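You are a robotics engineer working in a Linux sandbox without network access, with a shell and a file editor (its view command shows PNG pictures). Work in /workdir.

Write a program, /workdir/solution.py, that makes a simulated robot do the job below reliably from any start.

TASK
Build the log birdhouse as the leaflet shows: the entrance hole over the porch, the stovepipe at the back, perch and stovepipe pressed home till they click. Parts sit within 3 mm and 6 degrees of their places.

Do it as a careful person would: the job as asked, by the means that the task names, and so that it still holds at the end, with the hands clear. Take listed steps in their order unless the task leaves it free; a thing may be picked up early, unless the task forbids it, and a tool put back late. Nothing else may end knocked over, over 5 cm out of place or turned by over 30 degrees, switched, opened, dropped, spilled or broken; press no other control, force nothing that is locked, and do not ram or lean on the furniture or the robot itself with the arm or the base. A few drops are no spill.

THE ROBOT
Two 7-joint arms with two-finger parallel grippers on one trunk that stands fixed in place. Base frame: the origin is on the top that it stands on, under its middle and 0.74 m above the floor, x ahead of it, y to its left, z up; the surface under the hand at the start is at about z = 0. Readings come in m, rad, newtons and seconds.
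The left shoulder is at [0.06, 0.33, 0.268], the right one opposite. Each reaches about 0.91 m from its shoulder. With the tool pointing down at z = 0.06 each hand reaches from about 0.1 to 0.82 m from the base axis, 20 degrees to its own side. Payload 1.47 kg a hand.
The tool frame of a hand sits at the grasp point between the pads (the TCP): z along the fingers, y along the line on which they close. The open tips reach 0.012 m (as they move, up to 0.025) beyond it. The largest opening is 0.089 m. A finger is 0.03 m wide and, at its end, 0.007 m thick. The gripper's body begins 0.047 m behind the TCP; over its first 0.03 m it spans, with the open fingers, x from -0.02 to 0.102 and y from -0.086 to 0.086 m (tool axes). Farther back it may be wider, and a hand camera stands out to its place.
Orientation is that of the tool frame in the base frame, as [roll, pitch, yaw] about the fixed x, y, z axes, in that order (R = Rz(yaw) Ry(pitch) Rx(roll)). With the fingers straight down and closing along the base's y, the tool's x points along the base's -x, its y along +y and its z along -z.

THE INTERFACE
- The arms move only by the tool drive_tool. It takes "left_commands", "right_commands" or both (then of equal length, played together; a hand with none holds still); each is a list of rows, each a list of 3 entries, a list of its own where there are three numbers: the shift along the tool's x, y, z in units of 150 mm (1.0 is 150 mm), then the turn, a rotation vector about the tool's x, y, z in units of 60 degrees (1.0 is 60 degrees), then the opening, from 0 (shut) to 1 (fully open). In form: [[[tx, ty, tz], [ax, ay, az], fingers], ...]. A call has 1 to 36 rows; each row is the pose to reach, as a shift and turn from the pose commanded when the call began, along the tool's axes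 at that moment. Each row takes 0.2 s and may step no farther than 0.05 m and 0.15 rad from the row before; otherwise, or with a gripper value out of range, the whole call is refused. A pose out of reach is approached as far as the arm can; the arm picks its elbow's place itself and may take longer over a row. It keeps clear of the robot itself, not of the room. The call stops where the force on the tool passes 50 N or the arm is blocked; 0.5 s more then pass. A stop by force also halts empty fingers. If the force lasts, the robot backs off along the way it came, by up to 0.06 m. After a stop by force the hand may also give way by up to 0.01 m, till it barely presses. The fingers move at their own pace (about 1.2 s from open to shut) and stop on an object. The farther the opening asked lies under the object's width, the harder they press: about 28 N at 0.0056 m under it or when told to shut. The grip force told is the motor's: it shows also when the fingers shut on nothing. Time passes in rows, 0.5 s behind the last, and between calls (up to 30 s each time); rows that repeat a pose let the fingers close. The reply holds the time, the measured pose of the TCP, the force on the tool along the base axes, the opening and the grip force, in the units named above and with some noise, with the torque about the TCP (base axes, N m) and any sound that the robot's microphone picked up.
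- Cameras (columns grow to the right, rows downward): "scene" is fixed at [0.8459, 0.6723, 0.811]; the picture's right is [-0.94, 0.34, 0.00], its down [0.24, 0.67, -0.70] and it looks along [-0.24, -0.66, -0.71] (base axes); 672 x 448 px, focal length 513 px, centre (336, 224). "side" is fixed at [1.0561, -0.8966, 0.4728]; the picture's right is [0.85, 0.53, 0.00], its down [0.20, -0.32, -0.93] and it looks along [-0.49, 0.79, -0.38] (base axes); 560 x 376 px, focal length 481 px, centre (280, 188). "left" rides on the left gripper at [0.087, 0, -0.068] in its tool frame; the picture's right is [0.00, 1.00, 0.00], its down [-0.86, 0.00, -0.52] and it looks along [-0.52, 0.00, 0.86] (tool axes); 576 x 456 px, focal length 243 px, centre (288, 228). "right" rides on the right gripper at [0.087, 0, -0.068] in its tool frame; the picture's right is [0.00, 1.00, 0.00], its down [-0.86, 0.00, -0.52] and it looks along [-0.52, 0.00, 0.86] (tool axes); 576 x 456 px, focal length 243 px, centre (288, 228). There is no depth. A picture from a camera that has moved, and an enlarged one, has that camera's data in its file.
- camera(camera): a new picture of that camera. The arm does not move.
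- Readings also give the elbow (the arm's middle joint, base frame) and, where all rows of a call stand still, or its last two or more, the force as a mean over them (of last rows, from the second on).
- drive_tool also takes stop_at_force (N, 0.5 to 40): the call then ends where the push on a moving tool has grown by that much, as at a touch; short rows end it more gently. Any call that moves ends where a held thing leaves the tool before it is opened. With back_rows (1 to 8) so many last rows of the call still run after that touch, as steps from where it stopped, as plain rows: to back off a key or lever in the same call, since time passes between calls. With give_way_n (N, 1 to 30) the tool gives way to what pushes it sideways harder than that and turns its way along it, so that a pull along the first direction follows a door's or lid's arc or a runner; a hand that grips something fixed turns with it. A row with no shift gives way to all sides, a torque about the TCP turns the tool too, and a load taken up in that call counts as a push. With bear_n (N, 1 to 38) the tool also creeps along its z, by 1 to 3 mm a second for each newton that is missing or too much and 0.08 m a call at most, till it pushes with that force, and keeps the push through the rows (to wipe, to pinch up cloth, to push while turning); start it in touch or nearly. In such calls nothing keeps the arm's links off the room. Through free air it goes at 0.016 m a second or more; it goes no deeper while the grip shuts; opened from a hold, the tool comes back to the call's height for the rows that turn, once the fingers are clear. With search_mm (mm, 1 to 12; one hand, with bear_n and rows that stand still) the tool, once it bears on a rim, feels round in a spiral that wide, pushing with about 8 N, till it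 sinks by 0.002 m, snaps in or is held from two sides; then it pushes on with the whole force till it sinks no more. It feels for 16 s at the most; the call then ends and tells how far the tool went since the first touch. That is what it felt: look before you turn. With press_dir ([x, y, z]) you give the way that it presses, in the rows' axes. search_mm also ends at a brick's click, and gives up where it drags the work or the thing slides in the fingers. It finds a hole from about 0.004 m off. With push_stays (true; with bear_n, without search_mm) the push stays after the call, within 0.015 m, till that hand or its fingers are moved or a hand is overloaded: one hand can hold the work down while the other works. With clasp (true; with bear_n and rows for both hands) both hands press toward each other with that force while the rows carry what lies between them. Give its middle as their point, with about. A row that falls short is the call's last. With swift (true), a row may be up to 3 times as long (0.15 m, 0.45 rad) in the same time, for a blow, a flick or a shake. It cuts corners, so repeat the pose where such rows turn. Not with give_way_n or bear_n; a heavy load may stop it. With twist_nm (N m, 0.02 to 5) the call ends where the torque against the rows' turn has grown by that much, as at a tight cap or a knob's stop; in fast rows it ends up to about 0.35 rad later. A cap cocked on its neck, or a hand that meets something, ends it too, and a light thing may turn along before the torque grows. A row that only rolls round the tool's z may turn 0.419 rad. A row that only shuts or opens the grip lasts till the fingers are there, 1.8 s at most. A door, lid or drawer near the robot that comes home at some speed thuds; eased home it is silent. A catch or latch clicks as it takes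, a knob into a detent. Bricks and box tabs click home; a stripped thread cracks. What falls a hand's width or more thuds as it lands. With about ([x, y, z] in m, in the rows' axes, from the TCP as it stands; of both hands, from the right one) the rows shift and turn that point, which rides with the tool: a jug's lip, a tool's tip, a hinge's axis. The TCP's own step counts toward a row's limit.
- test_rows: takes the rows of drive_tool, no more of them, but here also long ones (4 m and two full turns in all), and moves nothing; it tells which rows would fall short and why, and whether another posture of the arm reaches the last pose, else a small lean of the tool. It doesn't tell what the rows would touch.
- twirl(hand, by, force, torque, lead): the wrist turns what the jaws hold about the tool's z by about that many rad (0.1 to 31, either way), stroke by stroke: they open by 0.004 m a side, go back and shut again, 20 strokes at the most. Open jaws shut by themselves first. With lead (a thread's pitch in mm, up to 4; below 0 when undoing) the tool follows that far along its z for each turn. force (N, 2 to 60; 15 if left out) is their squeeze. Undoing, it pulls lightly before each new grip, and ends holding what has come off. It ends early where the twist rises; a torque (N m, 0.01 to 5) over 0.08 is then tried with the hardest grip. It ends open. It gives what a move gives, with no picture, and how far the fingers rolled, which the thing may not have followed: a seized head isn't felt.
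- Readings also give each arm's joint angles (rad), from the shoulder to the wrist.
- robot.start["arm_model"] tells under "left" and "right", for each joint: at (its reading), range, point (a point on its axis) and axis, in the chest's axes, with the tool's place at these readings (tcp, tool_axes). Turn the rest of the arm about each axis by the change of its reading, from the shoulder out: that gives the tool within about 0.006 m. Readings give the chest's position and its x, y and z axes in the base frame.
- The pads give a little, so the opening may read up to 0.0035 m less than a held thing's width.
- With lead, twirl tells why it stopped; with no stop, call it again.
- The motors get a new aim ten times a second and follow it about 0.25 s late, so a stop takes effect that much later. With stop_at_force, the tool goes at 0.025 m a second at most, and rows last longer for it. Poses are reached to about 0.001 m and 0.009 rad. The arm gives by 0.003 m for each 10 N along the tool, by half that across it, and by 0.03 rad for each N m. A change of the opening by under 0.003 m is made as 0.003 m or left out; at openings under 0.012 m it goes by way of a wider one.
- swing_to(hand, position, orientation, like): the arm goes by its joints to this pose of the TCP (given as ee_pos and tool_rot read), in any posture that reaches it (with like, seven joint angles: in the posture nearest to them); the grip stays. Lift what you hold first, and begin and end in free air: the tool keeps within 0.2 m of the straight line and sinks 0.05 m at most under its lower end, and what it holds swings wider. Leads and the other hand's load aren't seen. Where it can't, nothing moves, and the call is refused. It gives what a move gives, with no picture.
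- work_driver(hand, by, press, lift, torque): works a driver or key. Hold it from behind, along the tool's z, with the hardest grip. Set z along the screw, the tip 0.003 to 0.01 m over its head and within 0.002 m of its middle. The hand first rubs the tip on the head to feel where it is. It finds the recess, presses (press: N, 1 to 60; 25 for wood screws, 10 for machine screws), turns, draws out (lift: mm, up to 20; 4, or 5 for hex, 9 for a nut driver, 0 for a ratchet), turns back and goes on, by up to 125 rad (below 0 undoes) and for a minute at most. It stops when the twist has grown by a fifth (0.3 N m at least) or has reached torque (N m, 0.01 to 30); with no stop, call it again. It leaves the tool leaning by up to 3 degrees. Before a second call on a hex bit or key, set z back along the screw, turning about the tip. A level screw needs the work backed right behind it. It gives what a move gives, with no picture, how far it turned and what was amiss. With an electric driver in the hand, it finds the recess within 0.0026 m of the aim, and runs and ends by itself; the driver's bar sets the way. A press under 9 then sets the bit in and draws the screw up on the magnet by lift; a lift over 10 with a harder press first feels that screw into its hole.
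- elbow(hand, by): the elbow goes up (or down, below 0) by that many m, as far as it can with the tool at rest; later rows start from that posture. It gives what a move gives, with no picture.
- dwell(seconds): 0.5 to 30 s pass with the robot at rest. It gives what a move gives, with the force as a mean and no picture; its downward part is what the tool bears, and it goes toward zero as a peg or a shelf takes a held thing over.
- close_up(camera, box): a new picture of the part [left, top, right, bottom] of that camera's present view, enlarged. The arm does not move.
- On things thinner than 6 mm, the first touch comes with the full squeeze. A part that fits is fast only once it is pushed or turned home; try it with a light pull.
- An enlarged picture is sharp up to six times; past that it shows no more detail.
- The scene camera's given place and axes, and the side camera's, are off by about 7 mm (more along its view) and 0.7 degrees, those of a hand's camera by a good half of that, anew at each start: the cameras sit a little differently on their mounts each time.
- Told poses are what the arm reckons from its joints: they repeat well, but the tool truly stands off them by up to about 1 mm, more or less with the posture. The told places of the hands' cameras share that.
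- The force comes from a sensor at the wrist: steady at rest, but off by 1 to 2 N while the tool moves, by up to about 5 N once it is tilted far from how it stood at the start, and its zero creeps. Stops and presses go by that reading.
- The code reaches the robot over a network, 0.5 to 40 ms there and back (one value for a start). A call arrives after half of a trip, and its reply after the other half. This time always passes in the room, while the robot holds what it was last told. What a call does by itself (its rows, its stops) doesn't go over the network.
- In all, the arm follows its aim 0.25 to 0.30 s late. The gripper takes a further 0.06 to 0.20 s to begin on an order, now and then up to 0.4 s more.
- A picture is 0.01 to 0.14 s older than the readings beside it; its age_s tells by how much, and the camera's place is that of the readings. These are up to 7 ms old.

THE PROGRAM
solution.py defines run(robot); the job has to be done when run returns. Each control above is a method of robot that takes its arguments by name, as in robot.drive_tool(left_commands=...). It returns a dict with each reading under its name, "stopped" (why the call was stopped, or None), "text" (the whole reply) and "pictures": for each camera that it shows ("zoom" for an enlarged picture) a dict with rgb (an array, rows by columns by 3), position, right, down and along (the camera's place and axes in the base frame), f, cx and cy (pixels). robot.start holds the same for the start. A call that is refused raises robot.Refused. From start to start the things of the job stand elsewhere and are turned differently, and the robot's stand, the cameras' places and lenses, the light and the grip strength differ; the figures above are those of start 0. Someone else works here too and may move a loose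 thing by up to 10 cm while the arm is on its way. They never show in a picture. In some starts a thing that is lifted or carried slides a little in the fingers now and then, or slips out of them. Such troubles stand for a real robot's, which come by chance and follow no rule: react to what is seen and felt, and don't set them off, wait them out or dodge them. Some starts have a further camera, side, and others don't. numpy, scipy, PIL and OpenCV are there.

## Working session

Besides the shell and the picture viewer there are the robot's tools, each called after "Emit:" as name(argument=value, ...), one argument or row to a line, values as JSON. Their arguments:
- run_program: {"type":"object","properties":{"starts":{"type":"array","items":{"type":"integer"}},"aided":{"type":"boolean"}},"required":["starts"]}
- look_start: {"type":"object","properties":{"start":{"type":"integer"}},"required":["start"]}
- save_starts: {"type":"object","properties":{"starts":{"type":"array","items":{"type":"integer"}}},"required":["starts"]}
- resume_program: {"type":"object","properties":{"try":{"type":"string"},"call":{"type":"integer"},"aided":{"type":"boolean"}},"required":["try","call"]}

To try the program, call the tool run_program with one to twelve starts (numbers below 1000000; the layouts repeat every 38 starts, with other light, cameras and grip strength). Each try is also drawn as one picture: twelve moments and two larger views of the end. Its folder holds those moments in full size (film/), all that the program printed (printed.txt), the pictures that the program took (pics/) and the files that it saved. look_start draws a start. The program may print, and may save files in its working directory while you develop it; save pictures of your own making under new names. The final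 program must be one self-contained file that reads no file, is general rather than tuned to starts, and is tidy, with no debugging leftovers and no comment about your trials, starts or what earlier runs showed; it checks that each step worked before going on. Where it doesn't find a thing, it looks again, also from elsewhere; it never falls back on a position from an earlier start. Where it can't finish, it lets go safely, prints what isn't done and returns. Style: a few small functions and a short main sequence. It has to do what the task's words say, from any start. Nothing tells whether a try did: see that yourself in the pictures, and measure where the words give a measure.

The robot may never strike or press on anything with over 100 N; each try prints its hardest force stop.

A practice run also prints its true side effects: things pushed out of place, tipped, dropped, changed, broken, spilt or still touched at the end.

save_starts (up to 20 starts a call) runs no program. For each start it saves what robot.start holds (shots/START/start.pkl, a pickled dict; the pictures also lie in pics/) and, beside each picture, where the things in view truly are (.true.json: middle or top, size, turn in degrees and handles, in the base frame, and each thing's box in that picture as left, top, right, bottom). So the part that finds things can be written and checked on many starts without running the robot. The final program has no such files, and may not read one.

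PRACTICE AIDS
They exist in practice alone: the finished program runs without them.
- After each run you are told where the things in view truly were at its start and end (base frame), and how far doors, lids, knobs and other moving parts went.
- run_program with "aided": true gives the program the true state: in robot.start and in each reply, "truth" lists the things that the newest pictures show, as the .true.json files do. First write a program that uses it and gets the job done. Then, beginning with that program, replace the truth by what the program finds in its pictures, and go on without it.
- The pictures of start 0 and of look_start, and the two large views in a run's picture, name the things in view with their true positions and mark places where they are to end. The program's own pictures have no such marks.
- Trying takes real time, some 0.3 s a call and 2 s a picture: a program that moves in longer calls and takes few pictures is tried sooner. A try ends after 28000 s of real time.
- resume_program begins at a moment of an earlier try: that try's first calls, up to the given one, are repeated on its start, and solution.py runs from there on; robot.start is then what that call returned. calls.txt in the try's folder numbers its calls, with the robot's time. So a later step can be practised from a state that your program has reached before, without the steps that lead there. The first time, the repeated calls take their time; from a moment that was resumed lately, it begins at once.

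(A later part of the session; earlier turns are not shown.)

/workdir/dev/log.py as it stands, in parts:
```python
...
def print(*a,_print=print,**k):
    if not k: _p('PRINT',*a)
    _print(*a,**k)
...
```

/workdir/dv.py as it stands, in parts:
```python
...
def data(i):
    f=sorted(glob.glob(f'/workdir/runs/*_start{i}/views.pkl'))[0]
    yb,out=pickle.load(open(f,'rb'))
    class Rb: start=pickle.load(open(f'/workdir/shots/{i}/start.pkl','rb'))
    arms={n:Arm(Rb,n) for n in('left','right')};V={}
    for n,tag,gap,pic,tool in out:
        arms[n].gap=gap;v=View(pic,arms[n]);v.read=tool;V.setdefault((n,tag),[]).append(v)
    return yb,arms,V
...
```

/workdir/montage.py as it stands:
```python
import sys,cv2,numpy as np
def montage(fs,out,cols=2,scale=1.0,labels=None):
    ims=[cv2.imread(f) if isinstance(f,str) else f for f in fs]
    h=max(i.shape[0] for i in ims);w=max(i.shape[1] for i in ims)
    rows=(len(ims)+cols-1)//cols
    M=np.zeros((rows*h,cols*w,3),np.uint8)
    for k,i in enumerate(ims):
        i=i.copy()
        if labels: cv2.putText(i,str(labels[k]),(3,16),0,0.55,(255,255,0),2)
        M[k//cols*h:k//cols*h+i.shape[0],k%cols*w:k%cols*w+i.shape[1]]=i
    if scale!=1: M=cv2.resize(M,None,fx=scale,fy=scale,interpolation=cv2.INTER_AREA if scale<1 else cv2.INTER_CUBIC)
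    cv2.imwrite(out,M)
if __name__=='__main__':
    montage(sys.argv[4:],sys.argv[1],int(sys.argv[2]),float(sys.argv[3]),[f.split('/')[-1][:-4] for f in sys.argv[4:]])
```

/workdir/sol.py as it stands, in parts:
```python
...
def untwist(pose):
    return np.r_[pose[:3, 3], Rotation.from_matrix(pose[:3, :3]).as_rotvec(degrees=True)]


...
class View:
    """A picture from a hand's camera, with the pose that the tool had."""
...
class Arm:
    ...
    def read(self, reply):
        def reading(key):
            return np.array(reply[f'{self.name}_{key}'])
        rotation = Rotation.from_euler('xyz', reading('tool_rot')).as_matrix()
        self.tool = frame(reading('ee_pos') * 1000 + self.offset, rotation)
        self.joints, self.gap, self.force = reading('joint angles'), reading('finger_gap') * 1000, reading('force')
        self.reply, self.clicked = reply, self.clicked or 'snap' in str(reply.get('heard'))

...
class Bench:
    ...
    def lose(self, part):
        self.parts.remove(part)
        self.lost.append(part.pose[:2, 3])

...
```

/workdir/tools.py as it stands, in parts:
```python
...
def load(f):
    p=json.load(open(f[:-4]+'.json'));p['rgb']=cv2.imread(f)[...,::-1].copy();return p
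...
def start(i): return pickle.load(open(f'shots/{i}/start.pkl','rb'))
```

```bash
cd /workdir && cat > t_h.py <<'EOF'
exec(open('/workdir/dv.py').read())
for i in (0,2,4,8,15):
    yb,arms,V=data(i)
    for n in arms:
        vs=[v for k,vs in V.items() if k[0]==n and k[1]!='calibz' for v in vs]
        D=np.array([v.told[:3,3]-v.read[:3,3] for v in vs])
        A=np.concatenate([np.c_[np.eye(3),v.read[:3,:3]] for v in vs])
        x=np.linalg.lstsq(A,D.ravel(),rcond=1e-2)[0]
        print(i,n,len(vs),'world',x[:3],'tool',x[3:],'res',(D.ravel()-A@x).reshape(-1,3).std(0))
        if i==8 and n=='left':
            for v,d in zip(vs,D): print('    ',v.read[:3,3].round(),v.read[:3,0].round(1),d,untwist(inv(v.read)@v.told)[3:])
EOF
python3 t_h.py; cat dev/collect.py | head -32; sed -n 323,350p runs/018_start15/log.txt | sed 's/  */ /g' | cut -c1-150
```

```text
0 left 8 world [-0.   -0.58 -2.31] tool [ 0.01 -0.08 -1.98] res [0.14 0.07 0.16]
0 right 8 world [ 0.43  0.36 -1.03] tool [-0.02 -0.   -1.33] res [0.11 0.17 0.15]
2 left 8 world [ 0.91  0.32 -1.91] tool [-0.08  0.15 -1.5 ] res [0.16 0.18 0.21]
2 right 8 world [-0.35  0.41 -1.52] tool [ 0.12  0.13 -1.61] res [0.07 0.11 0.13]
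4 left 8 world [-0.65  0.25 -1.62] tool [ 1.27 -0.05 -0.62] res [0.14 0.14 0.18]
4 right 8 world [ 0.07 -0.66 -1.53] tool [-0.02  0.01 -1.67] res [0.18 0.18 0.2 ]
8 left 8 world [ 0.   -0.91 -1.28] tool [-0.01 -0.12 -0.88] res [0.07 0.16 0.07]
     [440. 363. 220.] [-0.   1.   0.3] [-0.09 -1.05 -0.43] [ 0.02  0.09 -0.06]
     [640. 365. 220.] [0.  1.  0.3] [-0.01 -1.53 -0.42] [0.02 0.11 0.  ]
     [640. 155. 220.] [0.  1.  0.3] [-0.11 -1.16 -0.37] [0.01 0.03 0.04]
     [440. 154. 219.] [-0.   1.   0.3] [-0.15 -1.01 -0.4 ] [ 0.03  0.07 -0.01]
     [486.  45. 189.] [ 0.  1. -0.] [-0.27 -0.94 -0.56] [-0.05  0.08 -0.03]
     [479.  50. 188.] [1. 0. 0.] [-0.   -0.79 -0.33] [ 0.04 -0.03  0.03]
     [485.  58. 188.] [-0. -1.  0.] [ 0.15 -0.97 -0.43] [ 0.03 -0.08 -0.01]
     [491.  51. 189.] [-1.  0. -0.] [ 0.06 -0.92 -0.42] [-0.08  0.06  0.  ]
8 right 8 world [ 0.44  0.4  -0.97] tool [ 0.14  0.   -1.3 ] res [0.19 0.13 0.1 ]
15 left 8 world [-0.63  0.19 -0.86] tool [-0.12  0.08 -0.84] res [0.09 0.15 0.14]
15 right 8 world [ 0.05 -0.43 -0.62] tool [-0.05  0.08 -0.96] res [0.14 0.1  0.13]
import pickle
def run(robot):
    ys=[round(t['centre'][1]*1000) for t in robot.start['truth'] if 'notched' in t['name']]
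    yb=max((-50,0,50),key=lambda y:sum(v in(y-200,y-370) for v in ys))
    out=[]
    class Rec:
        start=robot.start;Refused=robot.Refused
        def __getattr__(s,k):
            def f(**kw):
                r=getattr(robot,k)(**kw)
                if k in('camera','close_up'): s.last=list(r['pictures'].values())[0]
                for key in r:
                    if 'leant' in key: print(key)
                return r
            return f
    rec=Rec();arms=[Arm(rec,n) for n in('left','right')]
    def goto(a,T):
        R=a.turns(T);R[:,:3,3]=np.linspace(a.aim[:3,3],T[:3,3],len(R));a.move(list(R[1:-1])+[T],rest=2)
    def snap(a,tag,pts=None):
        v=a.picture();out.append((a.name,tag,a.gap,rec.last,a.tool))
        if pts is not None: a.close_up(v,pts);out.append((a.name,tag+'z',a.gap,rec.last,a.tool))
    park=lambda a:shift(380,a.side*330,260)@turn('z',a.side*90)@DOWN
    for a in arms[::-1]: a.swing(park(a))
    base=shift(465,yb,20)
    for a in arms:
        s=a.side
        for x,y in((440,400),(640,400),(640,190),(440,190)):
            goto(a,viewpoint((x,s*y,0),310,s*90,85));snap(a,'survey')
        for az in(90,0,-90,180):
            goto(a,viewpoint((485,yb,55),215,s*az,68));snap(a,'calib',carry(base,box((-55,108),(-55,55),(0,85))))
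        goto(a,park(a))
    pickle.dump((yb,out),open('views.pkl','wb'))
 487 794s STEP entrance gable
 494 806s refine gable True sup 0.78 [ 0.1 1.2 -0.2 0. -0. 0.4] z 19.2 roll 0
 494 806s rim 0.28 [464.6 134.8]
 500 818s refine gable True sup 0.72 [-0. 0.1 0.4 -0.1 0.1 0.2] z 18.4 roll 0
 500 818s rim 0.10 [464.3 194.7]
 500 818s FETCH gable left cost 0.3 at [464.6 134.8 19.2] to [512.2 -0.2 93.5] tilt 0/0 G [ 0. 0. 60.8] open 20 real 886
 502 823s refine gable True sup 0.94 [-0. 0. 0.3 -0. -0. -0.2] z 19.5 roll -0
 503 824s slide [ 0.7 -0.5 0.4] [0.3 0. 0. ]
 504 824s refine gable True sup 0.96 [-0.1 0. -0. -0. -0. -0. ] z 19.4 roll -0
 505 826s feel (6,) short 1.5 [ 0.3 1. -1. ] F [-0.8 -0.1 0.5]
 506 828s feel (4, 1) short 0.9 [0.5 0.7 0.2] F [-0.8 0.1 0.3]
 508 830s slide [ 0.3 0.3 -0.2] [ 0.1 -0.3 0. ]
 508 830s fetched None gap 9.9 q3 0.13
 512 836s inhand None gap 9.9 sup 0.90 slip [ 2.7 0. -0.3 -0.1 0. 0.1] vs goal [ 2.9 -0.5 27.5 0.1 0. 0.2]
 513 837s slide [0.8 0.3 0.3] [ 0.2 -0. -0.4]
 514 837s inhand None gap 9.9 sup 0.92 slip [-2.5 -0. 0.5 -0. -0.9 0. ] vs goal [-3.3 -0.4 24.4 -0. -0.8 -0.2]
 515 839s slide [ 1. -0.3 0.7] [-0.1 0.1 0.2]
 516 839s inhand None gap 9.9 sup 0.87 slip [ 2.6 -0. -0.4 -0. 0.7 0. ] vs goal [ 2.8 -0.1 23.9 -0.2 0.5 0.3]
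 517 840s slide [ 1.1 -0.4 -0.3] [-0.1 0. -0.2]
 518 840s inhand None gap 9.9 sup 0.85 slip [ 1.3 -0. -0.1 -0. -0.9 0. ] vs goal [ 1.8 0.2 23.3 -0.1 -1.1 -0.2]
 519 842s slide [0.8 0.2 0.4] [ 0.1 -0.1 0.2]
 520 844s feel (3.5, 1.5) short 9.2 [ 0.9 -0.1 9.2] F [-0.6 -0.3 0.9]
 521 845s slide [-0.4 -0.2 0.4] [ 0.3 0.3 -0.2]
 522 845s inhand None gap 9.9 sup 0.84 slip [-1.1 -0. 0.1 -0. 0.7 0. ] vs goal [-1.3 -1.5 24.1 -0.3 0.9 -0.2]
 523 846s slide [1. 0.4 0.2] [-0.1 -0.2 -0.2]
 524 849s feel (3.5, 1.5) short 8.9 [ 1.5 -0.1 8.7] F [-0.8 0.1 1.1]
 525 850s slide [-0.4 0.2 -0.2] [0.1 0.1 0.3]
 526 850s inhand None gap 9.9 sup 0.93 slip [-3. -0. -0.6 -0. 0.1 0. ] vs goal [-3.4 -0.1 22.8 -0.2 0.1 0.3]
```

```bash
cd /workdir && cat > t_h.py <<'EOF'
exec(open('/workdir/dv.py').read())
for i in range(20):
    s=pickle.load(open(f'shots/{i}/start.pkl','rb'))
    class Rb: start=s
    o=[]
    for n in ('left','right'):
        a=Arm(Rb,n);v=View(s['pictures'][n],a);o+=[untwist(inv(a.rest_tool)@v.told),(a.tool-a.rest_tool)[:3,3]]
    print(i,*o)
EOF
python3 t_h.py; python3 montage.py v/a.png 3 0.75 runs/018_start15/d0504_refine.jpg runs/018_start15/d051[2468]_hand.jpg runs/018_start15/d0526_hand.jpg
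```

```text
0 [ 0.36 -0.43  0.39 -0.07  0.06 -0.01] [-0.1  0.1  0.1] [-0.15  0.56 -0.36 -0.09  0.05  0.  ] [-0.2 -0.2  0.3]
1 [-0.74  0.74  0.05 -0.01  0.04 -0.03] [ 0.1  0.  -0. ] [ 0.6   0.31 -0.39 -0.    0.05 -0.01] [ 0.1  0.  -0. ]
2 [-1.    0.24  0.5  -0.03  0.02 -0.05] [ 0.1  0.2 -0.1] [ 0.08  0.51 -0.22 -0.04 -0.02 -0.05] [ 0.1 -0.1  0. ]
3 [-0.2   0.4   0.04  0.03  0.01  0.05] [-0.  -0.1 -0.1] [ 0.54 -0.33 -0.54  0.05  0.01  0.03] [ 0.  -0.   0.1]
4 [2.07 0.21 1.06 0.07 0.   0.06] [-0.1  0.1 -0.1] [ 0.02 -0.72 -0.1   0.09  0.02  0.06] [-0.1  0.  -0. ]
5 [ 0.57 -0.04  0.27 -0.08 -0.03  0.08] [ 0.  -0.1 -0.2] [-0.51 -0.58 -0.06 -0.08 -0.02  0.06] [ 0.2  0.1 -0.4]
6 [-0.88 -0.17  0.17 -0.04 -0.09  0.03] [0.  0.1 0.1] [ 0.05  0.5  -0.39 -0.06 -0.09  0.03] [-0.   0.   0.3]
7 [-0.72 -0.09  0.21  0.02  0.05  0.07] [ 0.  -0.   0.2] [ 0.24  0.45 -0.3   0.01  0.05  0.05] [0.1 0.1 0.2]
8 [-0.25 -0.72  0.44 -0.06  0.02 -0.01] [ 0.   0.  -0.1] [-0.43  0.23 -0.2  -0.06  0.04 -0.01] [ 0.  -0.1 -0.2]
9 [-0.52  0.53  0.18 -0.05 -0.05  0.02] [-0.1  0.   0.1] [ 0.43  0.1   0.01 -0.06 -0.02  0.03] [-0.  -0.1  0.1]
10 [-0.6  -0.2  -0.09  0.1   0.03  0.07] [-0.  -0.2 -0.2] [ 0.35 -0.1  -0.3   0.1   0.04  0.07] [ 0.2 -0.3 -0.2]
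11 [ 0.5  -1.05  0.61  0.08 -0.01  0.03] [ 0.2 -0.1 -0.2] [-0.77 -0.05 -0.09  0.06 -0.02  0.02] [-0.1  0.   0. ]
12 [ 0.58 -0.47  0.12 -0.07 -0.03 -0.01] [-0.1 -0.1 -0.3] [-0.52 -0.31 -0.24 -0.09 -0.04 -0.01] [ 0.  -0.1 -0.1]
13 [ 0.38  0.45  0.04 -0.08  0.04  0.11] [0.2 0.1 0.1] [-0.13 -0.38 -0.4  -0.06  0.06  0.11] [0.3 0.1 0.1]
14 [ 0.77  0.78  0.41 -0.08 -0.01  0.  ] [-0.3  0.2 -0.3] [-0.02 -0.21 -0.19 -0.06  0.01 -0.01] [-0.   0.2 -0.3]
15 [ 0.83  0.18  0.25  0.04  0.03 -0.06] [-0.  -0.  -0.1] [ 0.04 -0.5  -0.17  0.05  0.02 -0.05] [-0.2 -0.1 -0.1]
16 [-0.24 -1.03  0.36  0.05  0.03 -0.02] [ 0.1 -0.2 -0.1] [-0.77 -0.01 -0.05  0.04  0.02 -0.03] [ 0.1 -0.2 -0.1]
17 [ 0.56  0.84  0.49 -0.   -0.04 -0.09] [-0.1  0.   0.1] [ 0.24 -0.37 -0.07 -0.01 -0.02 -0.09] [-0.1 -0.1 -0.1]
18 [-0.69  0.86  0.39 -0.02 -0.05 -0.  ] [-0.1  0.2 -0.2] [ 0.95  0.51  0.4  -0.01 -0.07  0.01] [-0.1  0.4 -0.1]
19 [ 1.02 -0.6   0.43 -0.03  0.03  0.04] [-0.3  0.2  0.1] [-0.2  -0.18 -0.2   0.    0.05  0.05] [-0.2 -0.1  0. ]
```

View /workdir/v/a.png

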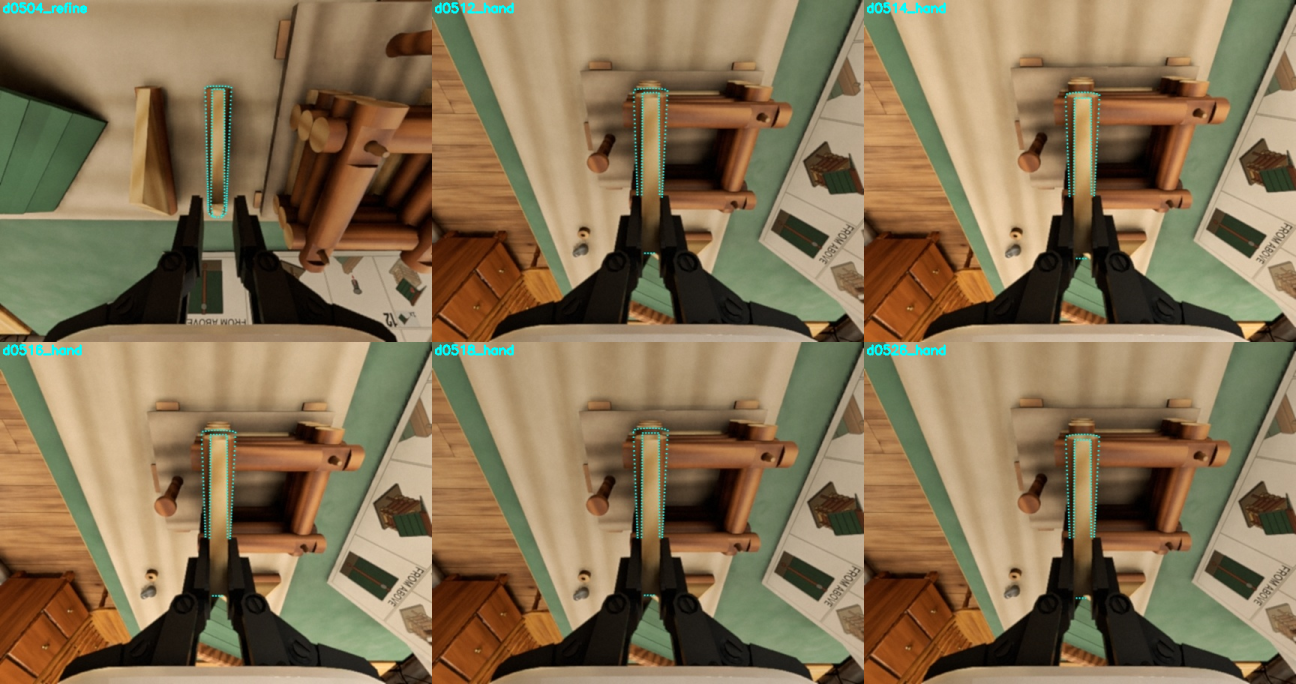

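```bash
cd /workdir && sed -n 570,636p runs/018_start15/log.txt | grep -v slide | sed 's/  */ /g' | cut -c1-150; ls runs/018_start15/d08[2-9]*
```

```text
 819 1266s STEP roof
 821 1270s refine roof True sup 0.99 [-0. 1.5 -0.6 0.1 -0.1 0.2] z 7.4 roll 0
 821 1270s FETCH roof left cost 1.2 at [499. 356.6 7.3] to [464.2 -0.3 92.5] tilt 0/0 G [ 0. 0. 99.9] open 26 real 1789
 823 1274s refine roof True sup 0.94 [-0.7 -1. 0.2 -0.1 0.2 -0. ] z 7.5 roll -0
 825 1275s refine roof True sup 0.90 [-0.1 0.1 -0. 0. 0. -0. ] z 7.5 roll -0
 826 1277s feel (6,) short 0.8 [ 0.7 -0.1 -0.3] F [-0.9 0.2 0.1]
 827 1278s feel (4, 1) short 0.6 [ 0.6 -0.3 -0.1] F [-0.9 0.2 -0.1]
 829 1281s fetched None gap 15.9 q3 -0.16
 831 1284s inhand None gap 15.9 sup 0.91 slip [0.4 0.1 1.2 0. 0.1 0.1] vs goal [-0.8 -1.1 70.1 -0.2 -0.1 -0.2]
 833 1286s inhand None gap 15.9 sup 0.94 slip [ 0.1 0. -0.1 -0. -0.1 0. ] vs goal [-0.5 0.7 20.3 -0. 0. -0.2]
 835 1288s feel (10,) short 1.8 [1.4 0.5 1.1] F [-1.4 1. 2.1]
 836 1290s feel (4, 1) short 7.6 [1.1 0.5 7.5] F [-1. 0.2 0.5]
 839 1292s seat [-0.1 0.5 3.8 -0. 0.4 0.4] sup 0.90
 839 1292s STEP stovepipe
 839 1292s FETCH stovepipe left cost 7.2 at [661.4 249.7 14.7] to [409.3 -0.4 185.5] tilt 37/45 G [22. -0. 22.1] open 26 real 1844
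 841 1298s refine stovepipe True sup 0.92 [-0.4 -0.5 -0.1 0. 0.1 0.1] z 14.5 roll 0
 843 1299s refine stovepipe True sup 0.86 [ 0.2 0.1 -0.1 -0. 0.1 0.2] z 14.4 roll 0
 844 1301s feel (6,) short 2.6 [2.3 1.2 0.7] F [-1.7 0.6 0.1]
 844 1301s fetched the fingers met something beside the stovepipe gap 25.2 q3 -0.18
 844 1301s PRINT stovepipe: the fingers met something beside the stovepipe
 846 1303s LOSE stovepipe [659.5 248.5 17.6]
 850 1308s FOUND; missing [] [('st', 662, 250, 17, 0)]
 850 1308s FETCH stovepipe left cost 5.6 at [661.8 250.2 17. ] to [409.3 -0.4 181.5] tilt 39/45 G [22. 3.8 21.7] open 26 real 1860
 852 1316s refine stovepipe True sup 0.69 [-0.1 0.2 0. 0.1 0. 0.4] z 17.0 roll 0
 854 1317s refine stovepipe True sup 0.83 [ 0.2 -0. -0. -0. -0. -0.2] z 17.0 roll -0
 855 1319s feel (6,) short 1.4 [1. 0.9 0.1] F [-1.5 1.2 0.2]
 856 1320s feel (4, 1) short 1.1 [ 0.3 0.8 -0.6] F [-1.7 0.9 0. ]
 858 1322s fetched None gap 15.3 q3 -0.19
 863 1331s inhand the stovepipe sits oddly in the fingers gap 15.3 sup 0.27 slip [ 0. 0. 0. 0. 0. -0.] vs goal [23.8 1. 1. -0. 6.8 -1.2]
 863 1331s PRINT stovepipe: the stovepipe sits oddly in the fingers
 866 1341s feel (10,) short 1.1 [0.6 0.5 0.8] F [-1.8 -0.1 0.7]
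 867 1342s feel (4, 1) short 2.7 [ 1.1 -0.1 2.5] F [-1.9 0.5 3. ]
 869 1345s LOSE stovepipe [ 440. -150. 14.5]
 879 1360s FOUND; missing [] [('st', 440, -149, 17, 0)]
 879 1360s FETCH stovepipe left cost 5.6 at [ 439.7 -148.9 17. ] to [409.3 -0.4 181.5] tilt 39/45 G [22. 3.8 21.7] open 26 real 1952
 886 1376s refine stovepipe True sup 0.55 [ 0.8 0.1 -0. 0. -0. 0.4] z 17.1 roll -0
 888 1378s refine stovepipe True sup 0.85 [-0.2 0.1 -0.1 -0. 0. -0.1] z 16.9 roll -0
 889 1380s feel (6,) short 1.8 [1.7 0.2 0.7] F [-1.6 -0.2 1.1]
 890 1381s feel (4, 1) short 1.9 [1.7 0.7 0.4] F [-2. -0.2 1.1]
 892 1384s fetched None gap 15.3 q3 -0.04
 895 1390s inhand the stovepipe sits oddly in the fingers gap 15.3 sup 0.28 slip [ 0. 0. 0. 0. 0. -0.] vs goal [25.3 -1.1 -3.4 0.1 -0.1 -0.1]
 895 1390s PRINT stovepipe: the stovepipe sits oddly in the fingers
 898 1399s feel (10,) short 1.7 [1.7 0.1 0.1] F [-1.8 0.1 1.1]
 899 1401s feel (4, 1) short 3.2 [1.5 0.1 2.8] F [-1.6 -0.1 1.7]
 901 1404s LOSE stovepipe [ 441.6 -149.9 17.4]
 911 1418s FOUND; missing [] [('st', 440, -150, 17, 0)]
 911 1418s FETCH stovepipe left cost 5.6 at [ 440.3 -149.9 17. ] to [409.3 -0.4 181.5] tilt 39/45 G [22. 3.8 21.7] open 26 real 2027
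 918 1436s refine stovepipe True sup 0.57 [ 0.5 0.1 -0. 0. 0. 0.5] z 17.1 roll -0
 920 1437s refine stovepipe True sup 0.77 [-0.5 -0.1 0. -0.1 0. -0.6] z 17.0 roll 0
 921 1439s feel (6,) short 1.9 [ 1.6 -0.2 0.9] F [-1.7 -0.1 0.8]
 922 1440s feel (4, 1) short 2.1 [ 2. -0.1 0.8] F [-1.6 -0.2 0.8]
 922 1440s fetched the fingers met something beside the stovepipe gap 25.2 q3 -0.04
 922 1440s PRINT stovepipe: the fingers met something beside the stovepipe
runs/018_start15/d0821_refine.jpg
runs/018_start15/d0823_refine.jpg
runs/018_start15/d0825_refine.jpg
runs/018_start15/d0831_hand.jpg
runs/018_start15/d0833_hand.jpg
runs/018_start15/d0839_seat.jpg
runs/018_start15/d0841_refine.jpg
runs/018_start15/d0843_refine.jpg
runs/018_start15/d0846_lose.jpg
runs/018_start15/d0852_refine.jpg
runs/018_start15/d0854_refine.jpg
runs/018_start15/d0863_hand.jpg
runs/018_start15/d0869_lose.jpg
runs/018_start15/d0886_refine.jpg
runs/018_start15/d0888_refine.jpg
runs/018_start15/d0895_hand.jpg
```

```bash
cd /workdir && grep -v "slide\|refine" runs/018_start2/log.txt | sed -n 16,100p | sed 's/  */ /g' | cut -c1-150
```

```text
 97 186s feel (4, 1) short 6.5 [ 0.3 -0.1 6.4] F [-0.2 -0.4 0.9]
 98 188s press (12,) False [567.4 -51.8 117.1] [-2. 0.3 12.1]
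 99 190s !! heard snap
 99 190s press (20,) True [566.6 -51.4 116. ] [-6.6 4.1 19.2]
 100 191s STEP sill
 100 191s FETCH sill left cost 3.4 at [685.9 -50.5 9. ] to [464.8 -2.3 20. ] tilt 5/5 G [-0. 2.3 26.8] open 32 real 181
 105 200s feel (6,) short 1.6 [-0.6 -0.2 1.4] F [-0.5 -0.5 0.2]
 106 201s feel (4, 1) short 1.2 [-0.3 -0.7 0.9] F [-0.2 -0.5 -0.4]
 108 203s fetched None gap 18.9 q3 0.15
 110 207s inhand None gap 18.9 sup 0.89 slip [ 0.2 -0.6 -3. 2.7 -0.2 0.2] vs goal [ 0. -0.6 88.5 2.8 -0. -0. ]
 112 209s inhand None gap 18.9 sup 0.94 slip [ 0.1 -0.1 -0.3 4.5 -0.2 0. ] vs goal [-0.2 0.2 91.5 4.6 -0.3 0.1]
 114 210s inhand None gap 18.9 sup 0.94 slip [-0. 0. -0. 2.6 0.1 -0. ] vs goal [ 0.1 -0.7 92.2 2.4 0.6 -0. ]
 116 211s inhand None gap 18.9 sup 0.90 slip [-0. 0. 0.1 0.8 0.1 -0. ] vs goal [ 0. -0.2 91.7 0.7 -0.1 0. ]
 117 213s stop: row 3 (left hand): the held thing left the tool; the commanded p
 117 213s PRINT sill: the left arm was stopped (stopped in row 3 (left hand): the held thing left the tool; the commanded pose is now the measured one
 119 215s LOSE sill [463.6 -2.8 112.6]
 196 346s FOUND; missing ['sill'] []
 196 346s FETCH sill left cost 4.1 at [633.1 -50.5 9. ] to [464.8 -2.3 20. ] tilt 5/5 G [20. -2.3 26.8] open 32 real 306
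 203 366s feel (6,) short 1.9 [-1.2 -1.1 1. ] F [-0.9 -0.2 0.6]
 204 367s feel (4, 1) short 1.3 [-0.1 -1. 0.8] F [-1.1 -0.1 1.2]
 206 369s fetched None gap 18.9 q3 0.19
 210 376s inhand None gap 18.4 sup 0.88 slip [ 0.5 0.5 -3.4 -2.2 -0.2 -0. ] vs goal [ 1.8 0.5 96.5 -2.1 -0.3 0. ]
 212 377s inhand None gap 18.4 sup 0.84 slip [-0.1 -0.7 2.2 -2.4 2.2 0.6] vs goal [-0.5 -0.8 94.5 -2.7 2.1 0.6]
 214 378s inhand None gap 18.4 sup 0.76 slip [ 0.2 0.7 -1.9 -5.2 -1.9 -0.6] vs goal [ 0.2 1.2 90.3 -5.1 -1.7 -0.7]
 216 380s inhand None gap 18.4 sup 0.87 slip [-0. 0.1 -0.2 -1.2 -0.1 -0. ] vs goal [-0.3 -0.4 91.8 -1.1 -0.5 0.1]
 218 384s feel (3.5, 1.5) short 1.0 [-0.8 0. -0.7] F [-0.6 -0.4 0.1]
 219 388s feel (10,) short 7.6 [-0.4 -0.6 7.5] F [-1.2 -0.4 0.8]
 219 388s PRINT sill: the sill did not go all the way down
 221 395s feel (10,) short 0.4 [ 0.2 -0.1 0.2] F [-1.1 -0.3 0.4]
 222 397s feel (4, 1) short 0.6 [ 0.4 -0. 0.4] F [-0.5 -0.3 0.8]
 224 399s LOSE sill [560. 190. 10.5]
 303 538s FOUND; missing ['sill'] [('si', 560, 191, 9, 0)]
 303 538s FETCH sill left cost 0.9 at [560.4 191.2 8.9] to [464.8 -2.3 20. ] tilt 0/0 G [ 0. 0. 26.9] open 32 real 452
 309 553s feel (6,) short 1.1 [-0.9 -0.5 0.4] F [-0.9 -0.1 0. ]
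 310 555s feel (4, 1) short 1.5 [-0.8 -0.3 1.2] F [-0.9 -0.4 -0.2]
 312 557s stop: row 1 (left hand): the held thing left the tool; the commanded p
 312 557s fetched the left arm was stopped (stopped in row 1 (left hand): the held thing left the tool; the commanded pose is now the measured one) ga
 312 557s PRINT sill: the left arm was stopped (stopped in row 1 (left hand): the held thing left the tool; the commanded pose is now the measured one
 314 559s LOSE sill [560.7 190.6 24.6]
 392 693s FOUND; missing ['sill'] [('si', 559, 190, 9, 0)]
 392 693s FETCH sill left cost 0.9 at [559.2 190.2 9. ] to [464.8 -2.3 20. ] tilt 0/0 G [ 0. 0. 26.9] open 32 real 568
 397 706s LOSE sill [559.4 191.4 9. ]
 397 706s fetched things near the sill are not as they were gap 32.0 q3 -0.02
 397 706s PRINT sill: things near the sill are not as they were
 475 843s FOUND; missing ['sill'] [('si', 605, 241, 7, -3)]
 475 843s PRINT sill: the fingers cannot get at the sill
Traceback (most recent call last):
 File "solution.py", line 1383, in run
 try: _run(_Rec(robot))
 ~~~~^^^^^^^^^^^^^
 File "solution.py", line 1302, in run
 install(bench, name, bench.base.pose @ seat)
 ~~~~~~~^^^^^^^^^^^^^^^^^^^^^^^^^^^^^^^^^^^^^
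 File "solution.py", line 1333, in g
 try: r=f(*a,**k)
 ~^^^^^^^^
 File "solution.py", line 1291, in install
 if advance(bench, name, seat):
 ~~~~~~~^^^^^^^^^^^^^^^^^^^
 File "solution.py", line 1265, in advance
 bench.find_missing()
 ~~~~~~~~~~~~~~~~~~^^
 File "solution.py", line 1333, in g
 try: r=f(*a,**k)
 ~^^^^^^^^
 File "solution.py", line 908, in find_missing
 found = search([kind for kind in self.missing() if kind in kinds], views, self.others())
 File "solution.py", line 476, in search
 fresh = (spot for spot in spots(kind, views, area) if not overlaps(Part(kind, spot[1]), known))
 ~~~~~^^^^^^^^^^^^^^^^^^^
 File "solution.py", line 430, in spots
 score = sum(cv2.filter2D(maps[key], -1, stencils[key], borderType=cv2.BORDER_CONSTANT) for key in maps)
 File "solution.py", line 430, in <genexpr>
 score = sum(cv2.filter2D(maps[key], -1, stencils[key], borderType=cv2.BORDER_CONSTANT) for key in maps)
 ~~~~~~~~~~~~^^^^^^^^^^^^^^^^^^^^^^^^^^^^^^^^^^^^^^^^^^^^^^^^^^^^^^^^^^^^^^
cv2.error: OpenCV(4.12.0) :-1: error: (-5:Bad argument) in function 'filter2D'
> Overload resolution failed:
> - src is not a numpy array, neither a scalar
> - Expected Ptr<cv::UMat> for argument 'src'

 475 843s PRINT ed:
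> - src is not a numpy array, neither a scalar
> - Expected Ptr<cv::UMat> for argument 'src'
```

```bash
cd /workdir && grep "feel (4, 1)" runs/018_start15/log.txt | awk '{print $1,$7}' | tr '\n' ';'; echo; grep " seat" runs/018_start15/log.txt | sed 's/  */ /g' | cut -c1-70; python3 montage.py v/a.png 3 0.75 runs/018_start15/d0833_hand.jpg runs/018_start15/d0839_seat.jpg runs/018_start15/d0843_refine.jpg runs/018_start15/d0854_refine.jpg runs/018_start15/d0863_hand.jpg runs/018_start15/d0895_hand.jpg
```

```text
112 0.8;131 5.7;140 1.2;148 2.3;157 0.8;171 2.3;184 1.2;197 1.5;221 0.5;231 2.5;240 1.4;254 3.2;263 1.2;277 2.9;288 0.9;301 2.9;313 1.1;336 3.4;348 1.1;358 5.1;369 1.5;381 4.1;392 0.7;405 4.3;414 1.3;424 4.4;447 1.1;457 5.1;472 1.3;484 5.7;506 0.9;606 0.9;682 1.1;766 1.2;788 1.3;816 5.6;827 0.6;836 7.6;856 1.1;867 2.7;890 1.9;899 3.2;922 2.1;945 1.7;954 3.0;977 2.4;
 127 242s seat [-0.3 0.9 0.3 0. -0.1 0.4] sup 0.86
 151 288s seat [-0. 0.2 -2.4 -0.4 0.2 0. ] sup 0.92
 174 321s seat [ 0.3 -0.7 -0.2 0.2 -0.3 -0.2] sup 0.98
 200 366s seat [-0.5 0.1 0.4 0. 0.1 -0.6] sup 0.92
 234 421s seat [ 0. 0.8 0.5 0.1 0.1 -0.2] sup 0.89
 257 452s seat [ 1.3 -0.1 1. -0. 0.6 0.1] sup 0.90
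 280 484s seat [ 0.7 0. 0.5 0. 0.1 -0.1] sup 0.83
 304 520s seat [ 0.4 0.6 1. 0.1 -0. -0.3] sup 0.83
 339 569s seat [-0. -0.4 1.7 0. 0.1 0.1] sup 0.85
 361 602s seat [-0.6 -0.2 1.6 -0.1 0.3 0.3] sup 0.80
 384 635s seat [-0.2 0.3 1.5 0.1 0.2 -0.3] sup 0.81
 408 671s seat [ 0.1 -0.5 1.4 -0.1 0.6 -0.3] sup 0.82
 427 698s seat [-0.1 -0.4 1.9 0.1 0.4 0.2] sup 0.83
 460 752s seat [ 0.2 -0. 2.3 0.1 0. -0.1] sup 0.81
 487 794s seat [-0.1 0.3 2. -0. 0.2 0.1] sup 0.84
 782 1222s seat [ 0.6 -0.1 2.1 0.2 0.1 -0.1] sup 0.85
 819 1266s seat [ 0.3 -0.3 1.8 0.1 0.2 0. ] sup 0.79
 839 1292s seat [-0.1 0.5 3.8 -0. 0.4 0.4] sup 0.90
 install(bench, name, bench.base.pose @ seat)
```

View /workdir/v/a.png

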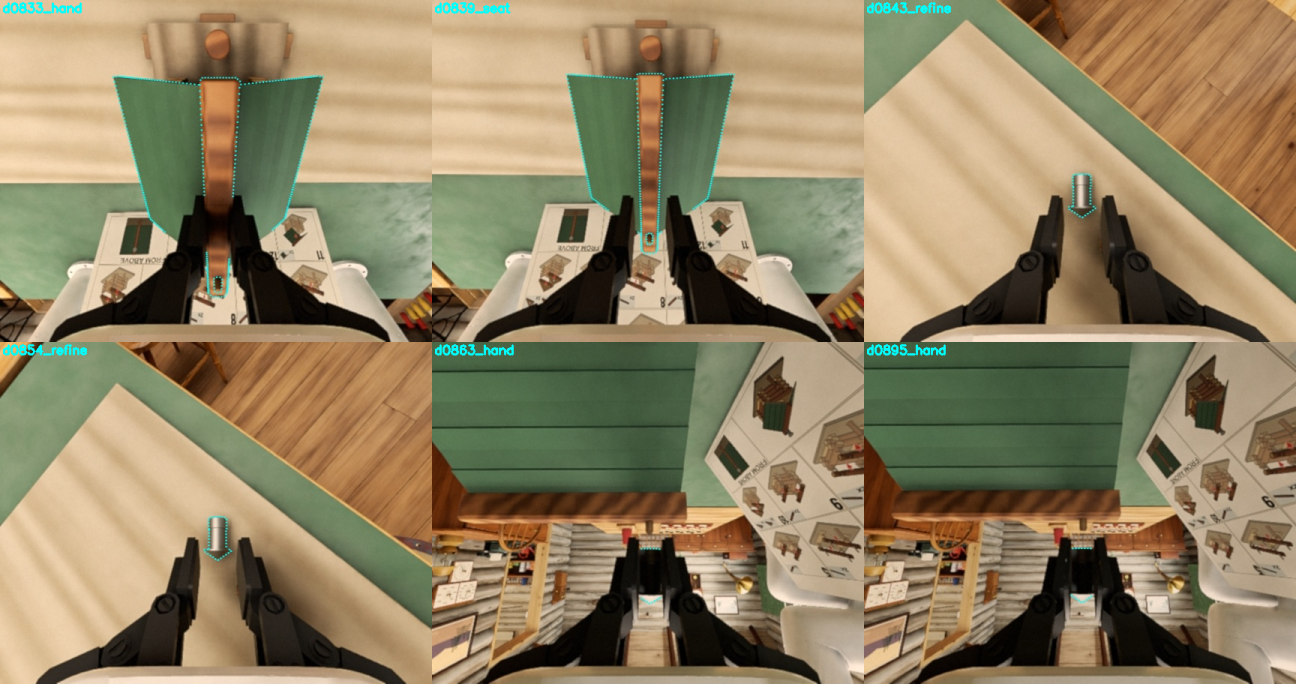

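```bash
cd /workdir && (sed -n 88,94p runs/018_start15/log.txt; sed -n 184,205p runs/018_start15/log.txt;  sed -n 278,286p runs/018_start15/log.txt; head -22 runs/018_start2/log.txt) | grep -v slide | sed 's/  */ /g' | cut -c1-150; ls runs/018_start15/pics | grep -n "086[0-9]\|863" | head; python3 - <<'EOF'
import cv2,glob
from montage import montage
a=cv2.imread('/workdir/runs/018_start15/d0863_hand.jpg')[190:390,200:380]
a=cv2.resize(((a/255.)**0.6*255).astype('uint8'),None,fx=2.5,fy=2.5,interpolation=cv2.INTER_CUBIC)
fs=sorted(glob.glob('/workdir/runs/018_start2/d*lose.jpg'))+sorted(glob.glob('/workdir/runs/018_start15/d0434*lose.jpg'));print(fs)
montage([a]+fs[:1]+fs[-4:],'/workdir/v/a.png',3,0.72)
EOF
```

```text
 200 366s FETCH log right cost 0.9 at [ 453.2 -199.7 19.4] to [416.2 -0.5 30.5] tilt 0/0 G [ 0. -0. 16.9] open 32 real 339
 202 370s refine log True sup 0.95 [-0.1 0.2 0. 0. -0. -0.1] z 19.4 roll 0
 204 371s refine log True sup 0.96 [-0.2 0. 0. 0. -0. 0. ] z 19.4 roll 0
 205 373s feel (6,) short 2.2 [-0.8 1.2 -1.7] F [ 0. -0.1 0.4]
 205 373s fetched the fingers met something beside the log gap 31.2 q3 -0.03
 205 373s PRINT log: the fingers met something beside the log
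 315 538s fetched None gap 21.9 q3 -0.01
 320 547s inhand None gap 21.9 sup 0.81 slip [-2.5 0. 0.1 -0.1 -0.4 -0.1] vs goal [-2.4 0.1 70.4 -0.1 -0.3 0.1]
 322 549s inhand None gap 21.9 sup 0.83 slip [ 2.6 -0. -0.5 -0.3 0.4 -0. ] vs goal [ 2.7 0. 65.4 -0.4 0.1 0.1]
 324 550s inhand None gap 21.9 sup 0.80 slip [-2.2 -0. -0.1 0.1 -0.9 -0. ] vs goal [-1.7 0.1 65.5 0.4 -0.6 -0.5]
 326 554s feel (3.5, 1.5) short 7.1 [0.1 0.7 7. ] F [-0.5 -0.4 0.8]
 328 555s inhand None gap 21.9 sup 0.84 slip [ 2.3 0. -0.1 -0.3 0.8 0. ] vs goal [ 2.8 -0.5 65.8 -0.5 1.2 0. ]
 330 556s inhand None gap 21.9 sup 0.76 slip [-2.3 -0. 0. -0.8 3.2 0.1] vs goal [-2.1 0.2 66. -0.8 3.3 0.2]
 332 558s inhand None gap 21.9 sup 0.78 slip [ 2.2 0.1 -1.6 0.3 -0.9 -0. ] vs goal [ 1.6 -0.3 63.9 0.1 -1.3 0.1]
 334 562s feel (3.5, 1.5) short 0.4 [0.1 0.4 0.1] F [0. 0.6 0.2]
 335 564s feel (10,) short 0.5 [-0.1 0.5 -0.1] F [ 0.2 0.6 -0.2]
 336 566s feel (4, 1) short 3.4 [0.4 0.6 3.4] F [-0.2 -0.1 0.6]
 339 569s seat [-0. -0.4 1.7 0. 0.1 0.1] sup 0.85
 339 569s STEP log
 427 698s FETCH log right cost 0.9 at [ 668.8 -370.9 19.3] to [464.1 47.7 83. ] tilt 0/0 G [-0. -0. 16.9] open 32 real 746
 432 710s refine log True sup 0.96 [-0.3 0.3 -0.8 -0.2 0.2 -0.1] z 18.5 roll -0
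 434 711s refine log False sup 0.32 [ 0.8 -4.4 -0.2 49.8 -1.6 0.5] z 18.3 roll 50
 434 711s LOSE log [ 672.9 -370.3 18.3]
 434 711s fetched things near the log are not as they were gap 31.5 q3 -0.00
 434 711s PRINT log: things near the log are not as they were
 438 715s FOUND; missing [] [('lo', 673, -286, 19, 0)]
 438 715s FETCH log right cost 0.9 at [ 673.4 -285.5 19.5] to [464.1 47.7 83. ] tilt 0/0 G [ 0. -0. 16.9] open 32 real 767
 63 98s FOUND; missing [] [('lo', 510, -445, 17, 0), ('lo', 451, -435, 17, -1), ('lo', 562, -421, 19, 0), ('lo', 382, -441, 19, 0), ('lo', 615, -421, 
 63 98s STEP perch
 63 98s FETCH perch left cost 4.2 at [602.1 74.9 13.8] to [564.9 -50.1 20. ] tilt 14/75 G [48.8 0. 23. ] open 24 real 102
 66 134s refine perch True sup 0.93 [ 0. -0.6 3.1 -0.1 -1.8 -0.8] z 17.0 roll -0
 66 134s LOSE sill [686.7 -50.1 10.1]
 66 134s fetched things near the perch are not as they were gap 24.0 q3 0.06
 66 134s PRINT perch: things near the perch are not as they were
 70 141s FOUND; missing [] [('si', 686, -50, 9, 0)]
 70 141s FETCH perch left cost 2.4 at [602.2 74.3 17. ] to [564.9 -50.1 20. ] tilt 22/65 G [28.8 0. 21.1] open 24 real 126
 72 148s refine perch True sup 0.94 [ 0.2 1.1 -0.1 0. -0. -0.2] z 16.9 roll 0
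 74 150s refine perch True sup 0.87 [-0.1 -0.1 0. -0. 0. 0. ] z 16.9 roll 0
 75 152s feel (6,) short 1.7 [-0.1 -1. 1.3] F [ 0. 0.1 -0.2]
 76 153s feel (4, 1) short 1.1 [ 0.3 -0.2 1. ] F [-0.4 -0.2 0.2]
 78 155s fetched None gap 15.1 q3 -0.18
 83 164s inhand None gap 15.1 sup 0.92 slip [-2.5 -0. -1.3 0. 0.2 -0. ] vs goal [78.5 1. 0.1 0.2 0.2 0.2]
 85 166s inhand None gap 15.1 sup 0.91 slip [-0.7 0. -0.3 0. -0. -0. ] vs goal [12.8 -0.2 -0.4 -0.3 0.1 -0.3]
 88 171s feel (6, 1) short 3.0 [-0.9 -1.8 2.2] F [-0.5 -0.5 0.6]
['/workdir/runs/018_start2/d0066_lose.jpg', '/workdir/runs/018_start2/d0119_lose.jpg', '/workdir/runs/018_start2/d0224_lose.jpg', '/workdir/runs/018_start2/d0314_lose.jpg', '/workdir/runs/018_start2/d0397_lose.jpg', '/workdir/runs/018_start15/d0434_lose.jpg']
```

View /workdir/v/a.png

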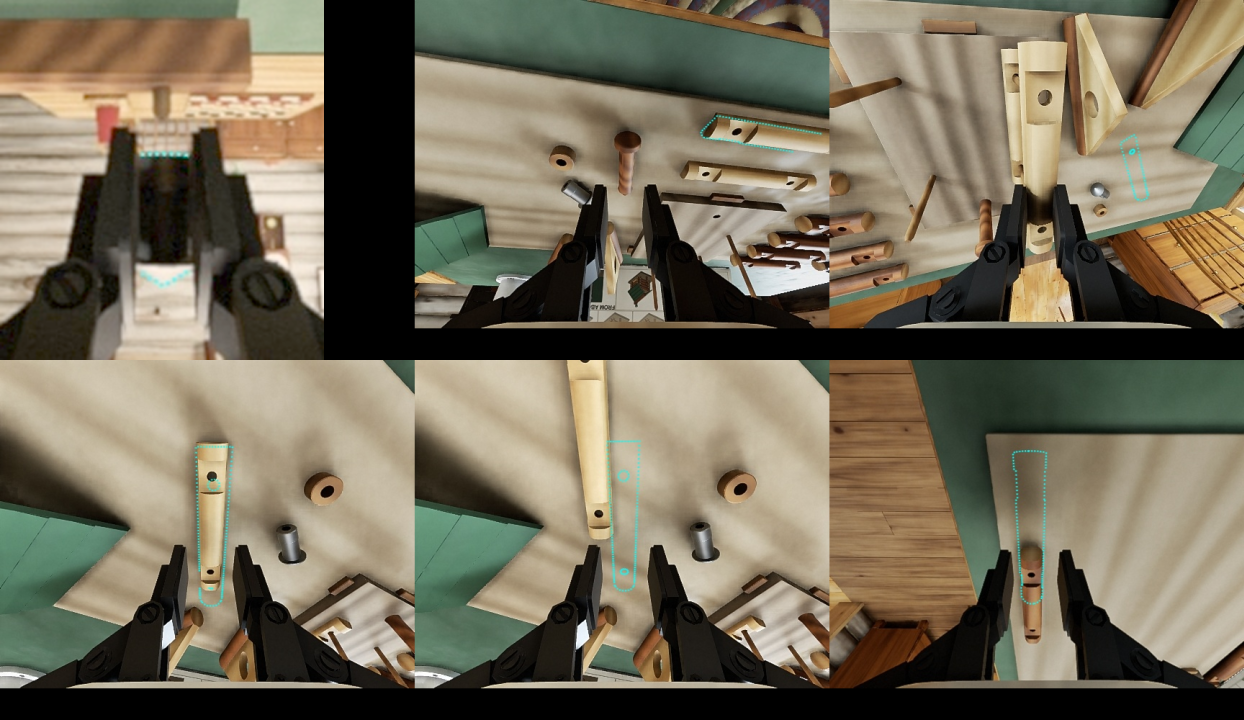

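```bash
cd /workdir && python3 - <<'EOF'
import cv2,glob
from montage import montage
fs=['runs/018_start15/d%04d_hand.jpg'%k for k in (320,322,330)]+sorted(glob.glob('runs/018_start15/d0[24]*_hand.jpg'))[1:12:4]
print(fs)
montage([cv2.resize(cv2.imread(f)[20:400,228:348],None,fx=1.8,fy=1.8,interpolation=cv2.INTER_CUBIC) for f in fs],'v/a.png',6)
EOF
ls runs/018_start15/pics | sed -n 100,106p
```

```text
['runs/018_start15/d0320_hand.jpg', 'runs/018_start15/d0322_hand.jpg', 'runs/018_start15/d0330_hand.jpg', 'runs/018_start15/d0227_hand.jpg', 'runs/018_start15/d0250_hand.jpg', 'runs/018_start15/d0273_hand.jpg']
107_left.png
118_right.json
118_right.png
120_right.json
120_right.png
122_right.json
122_right.png
```

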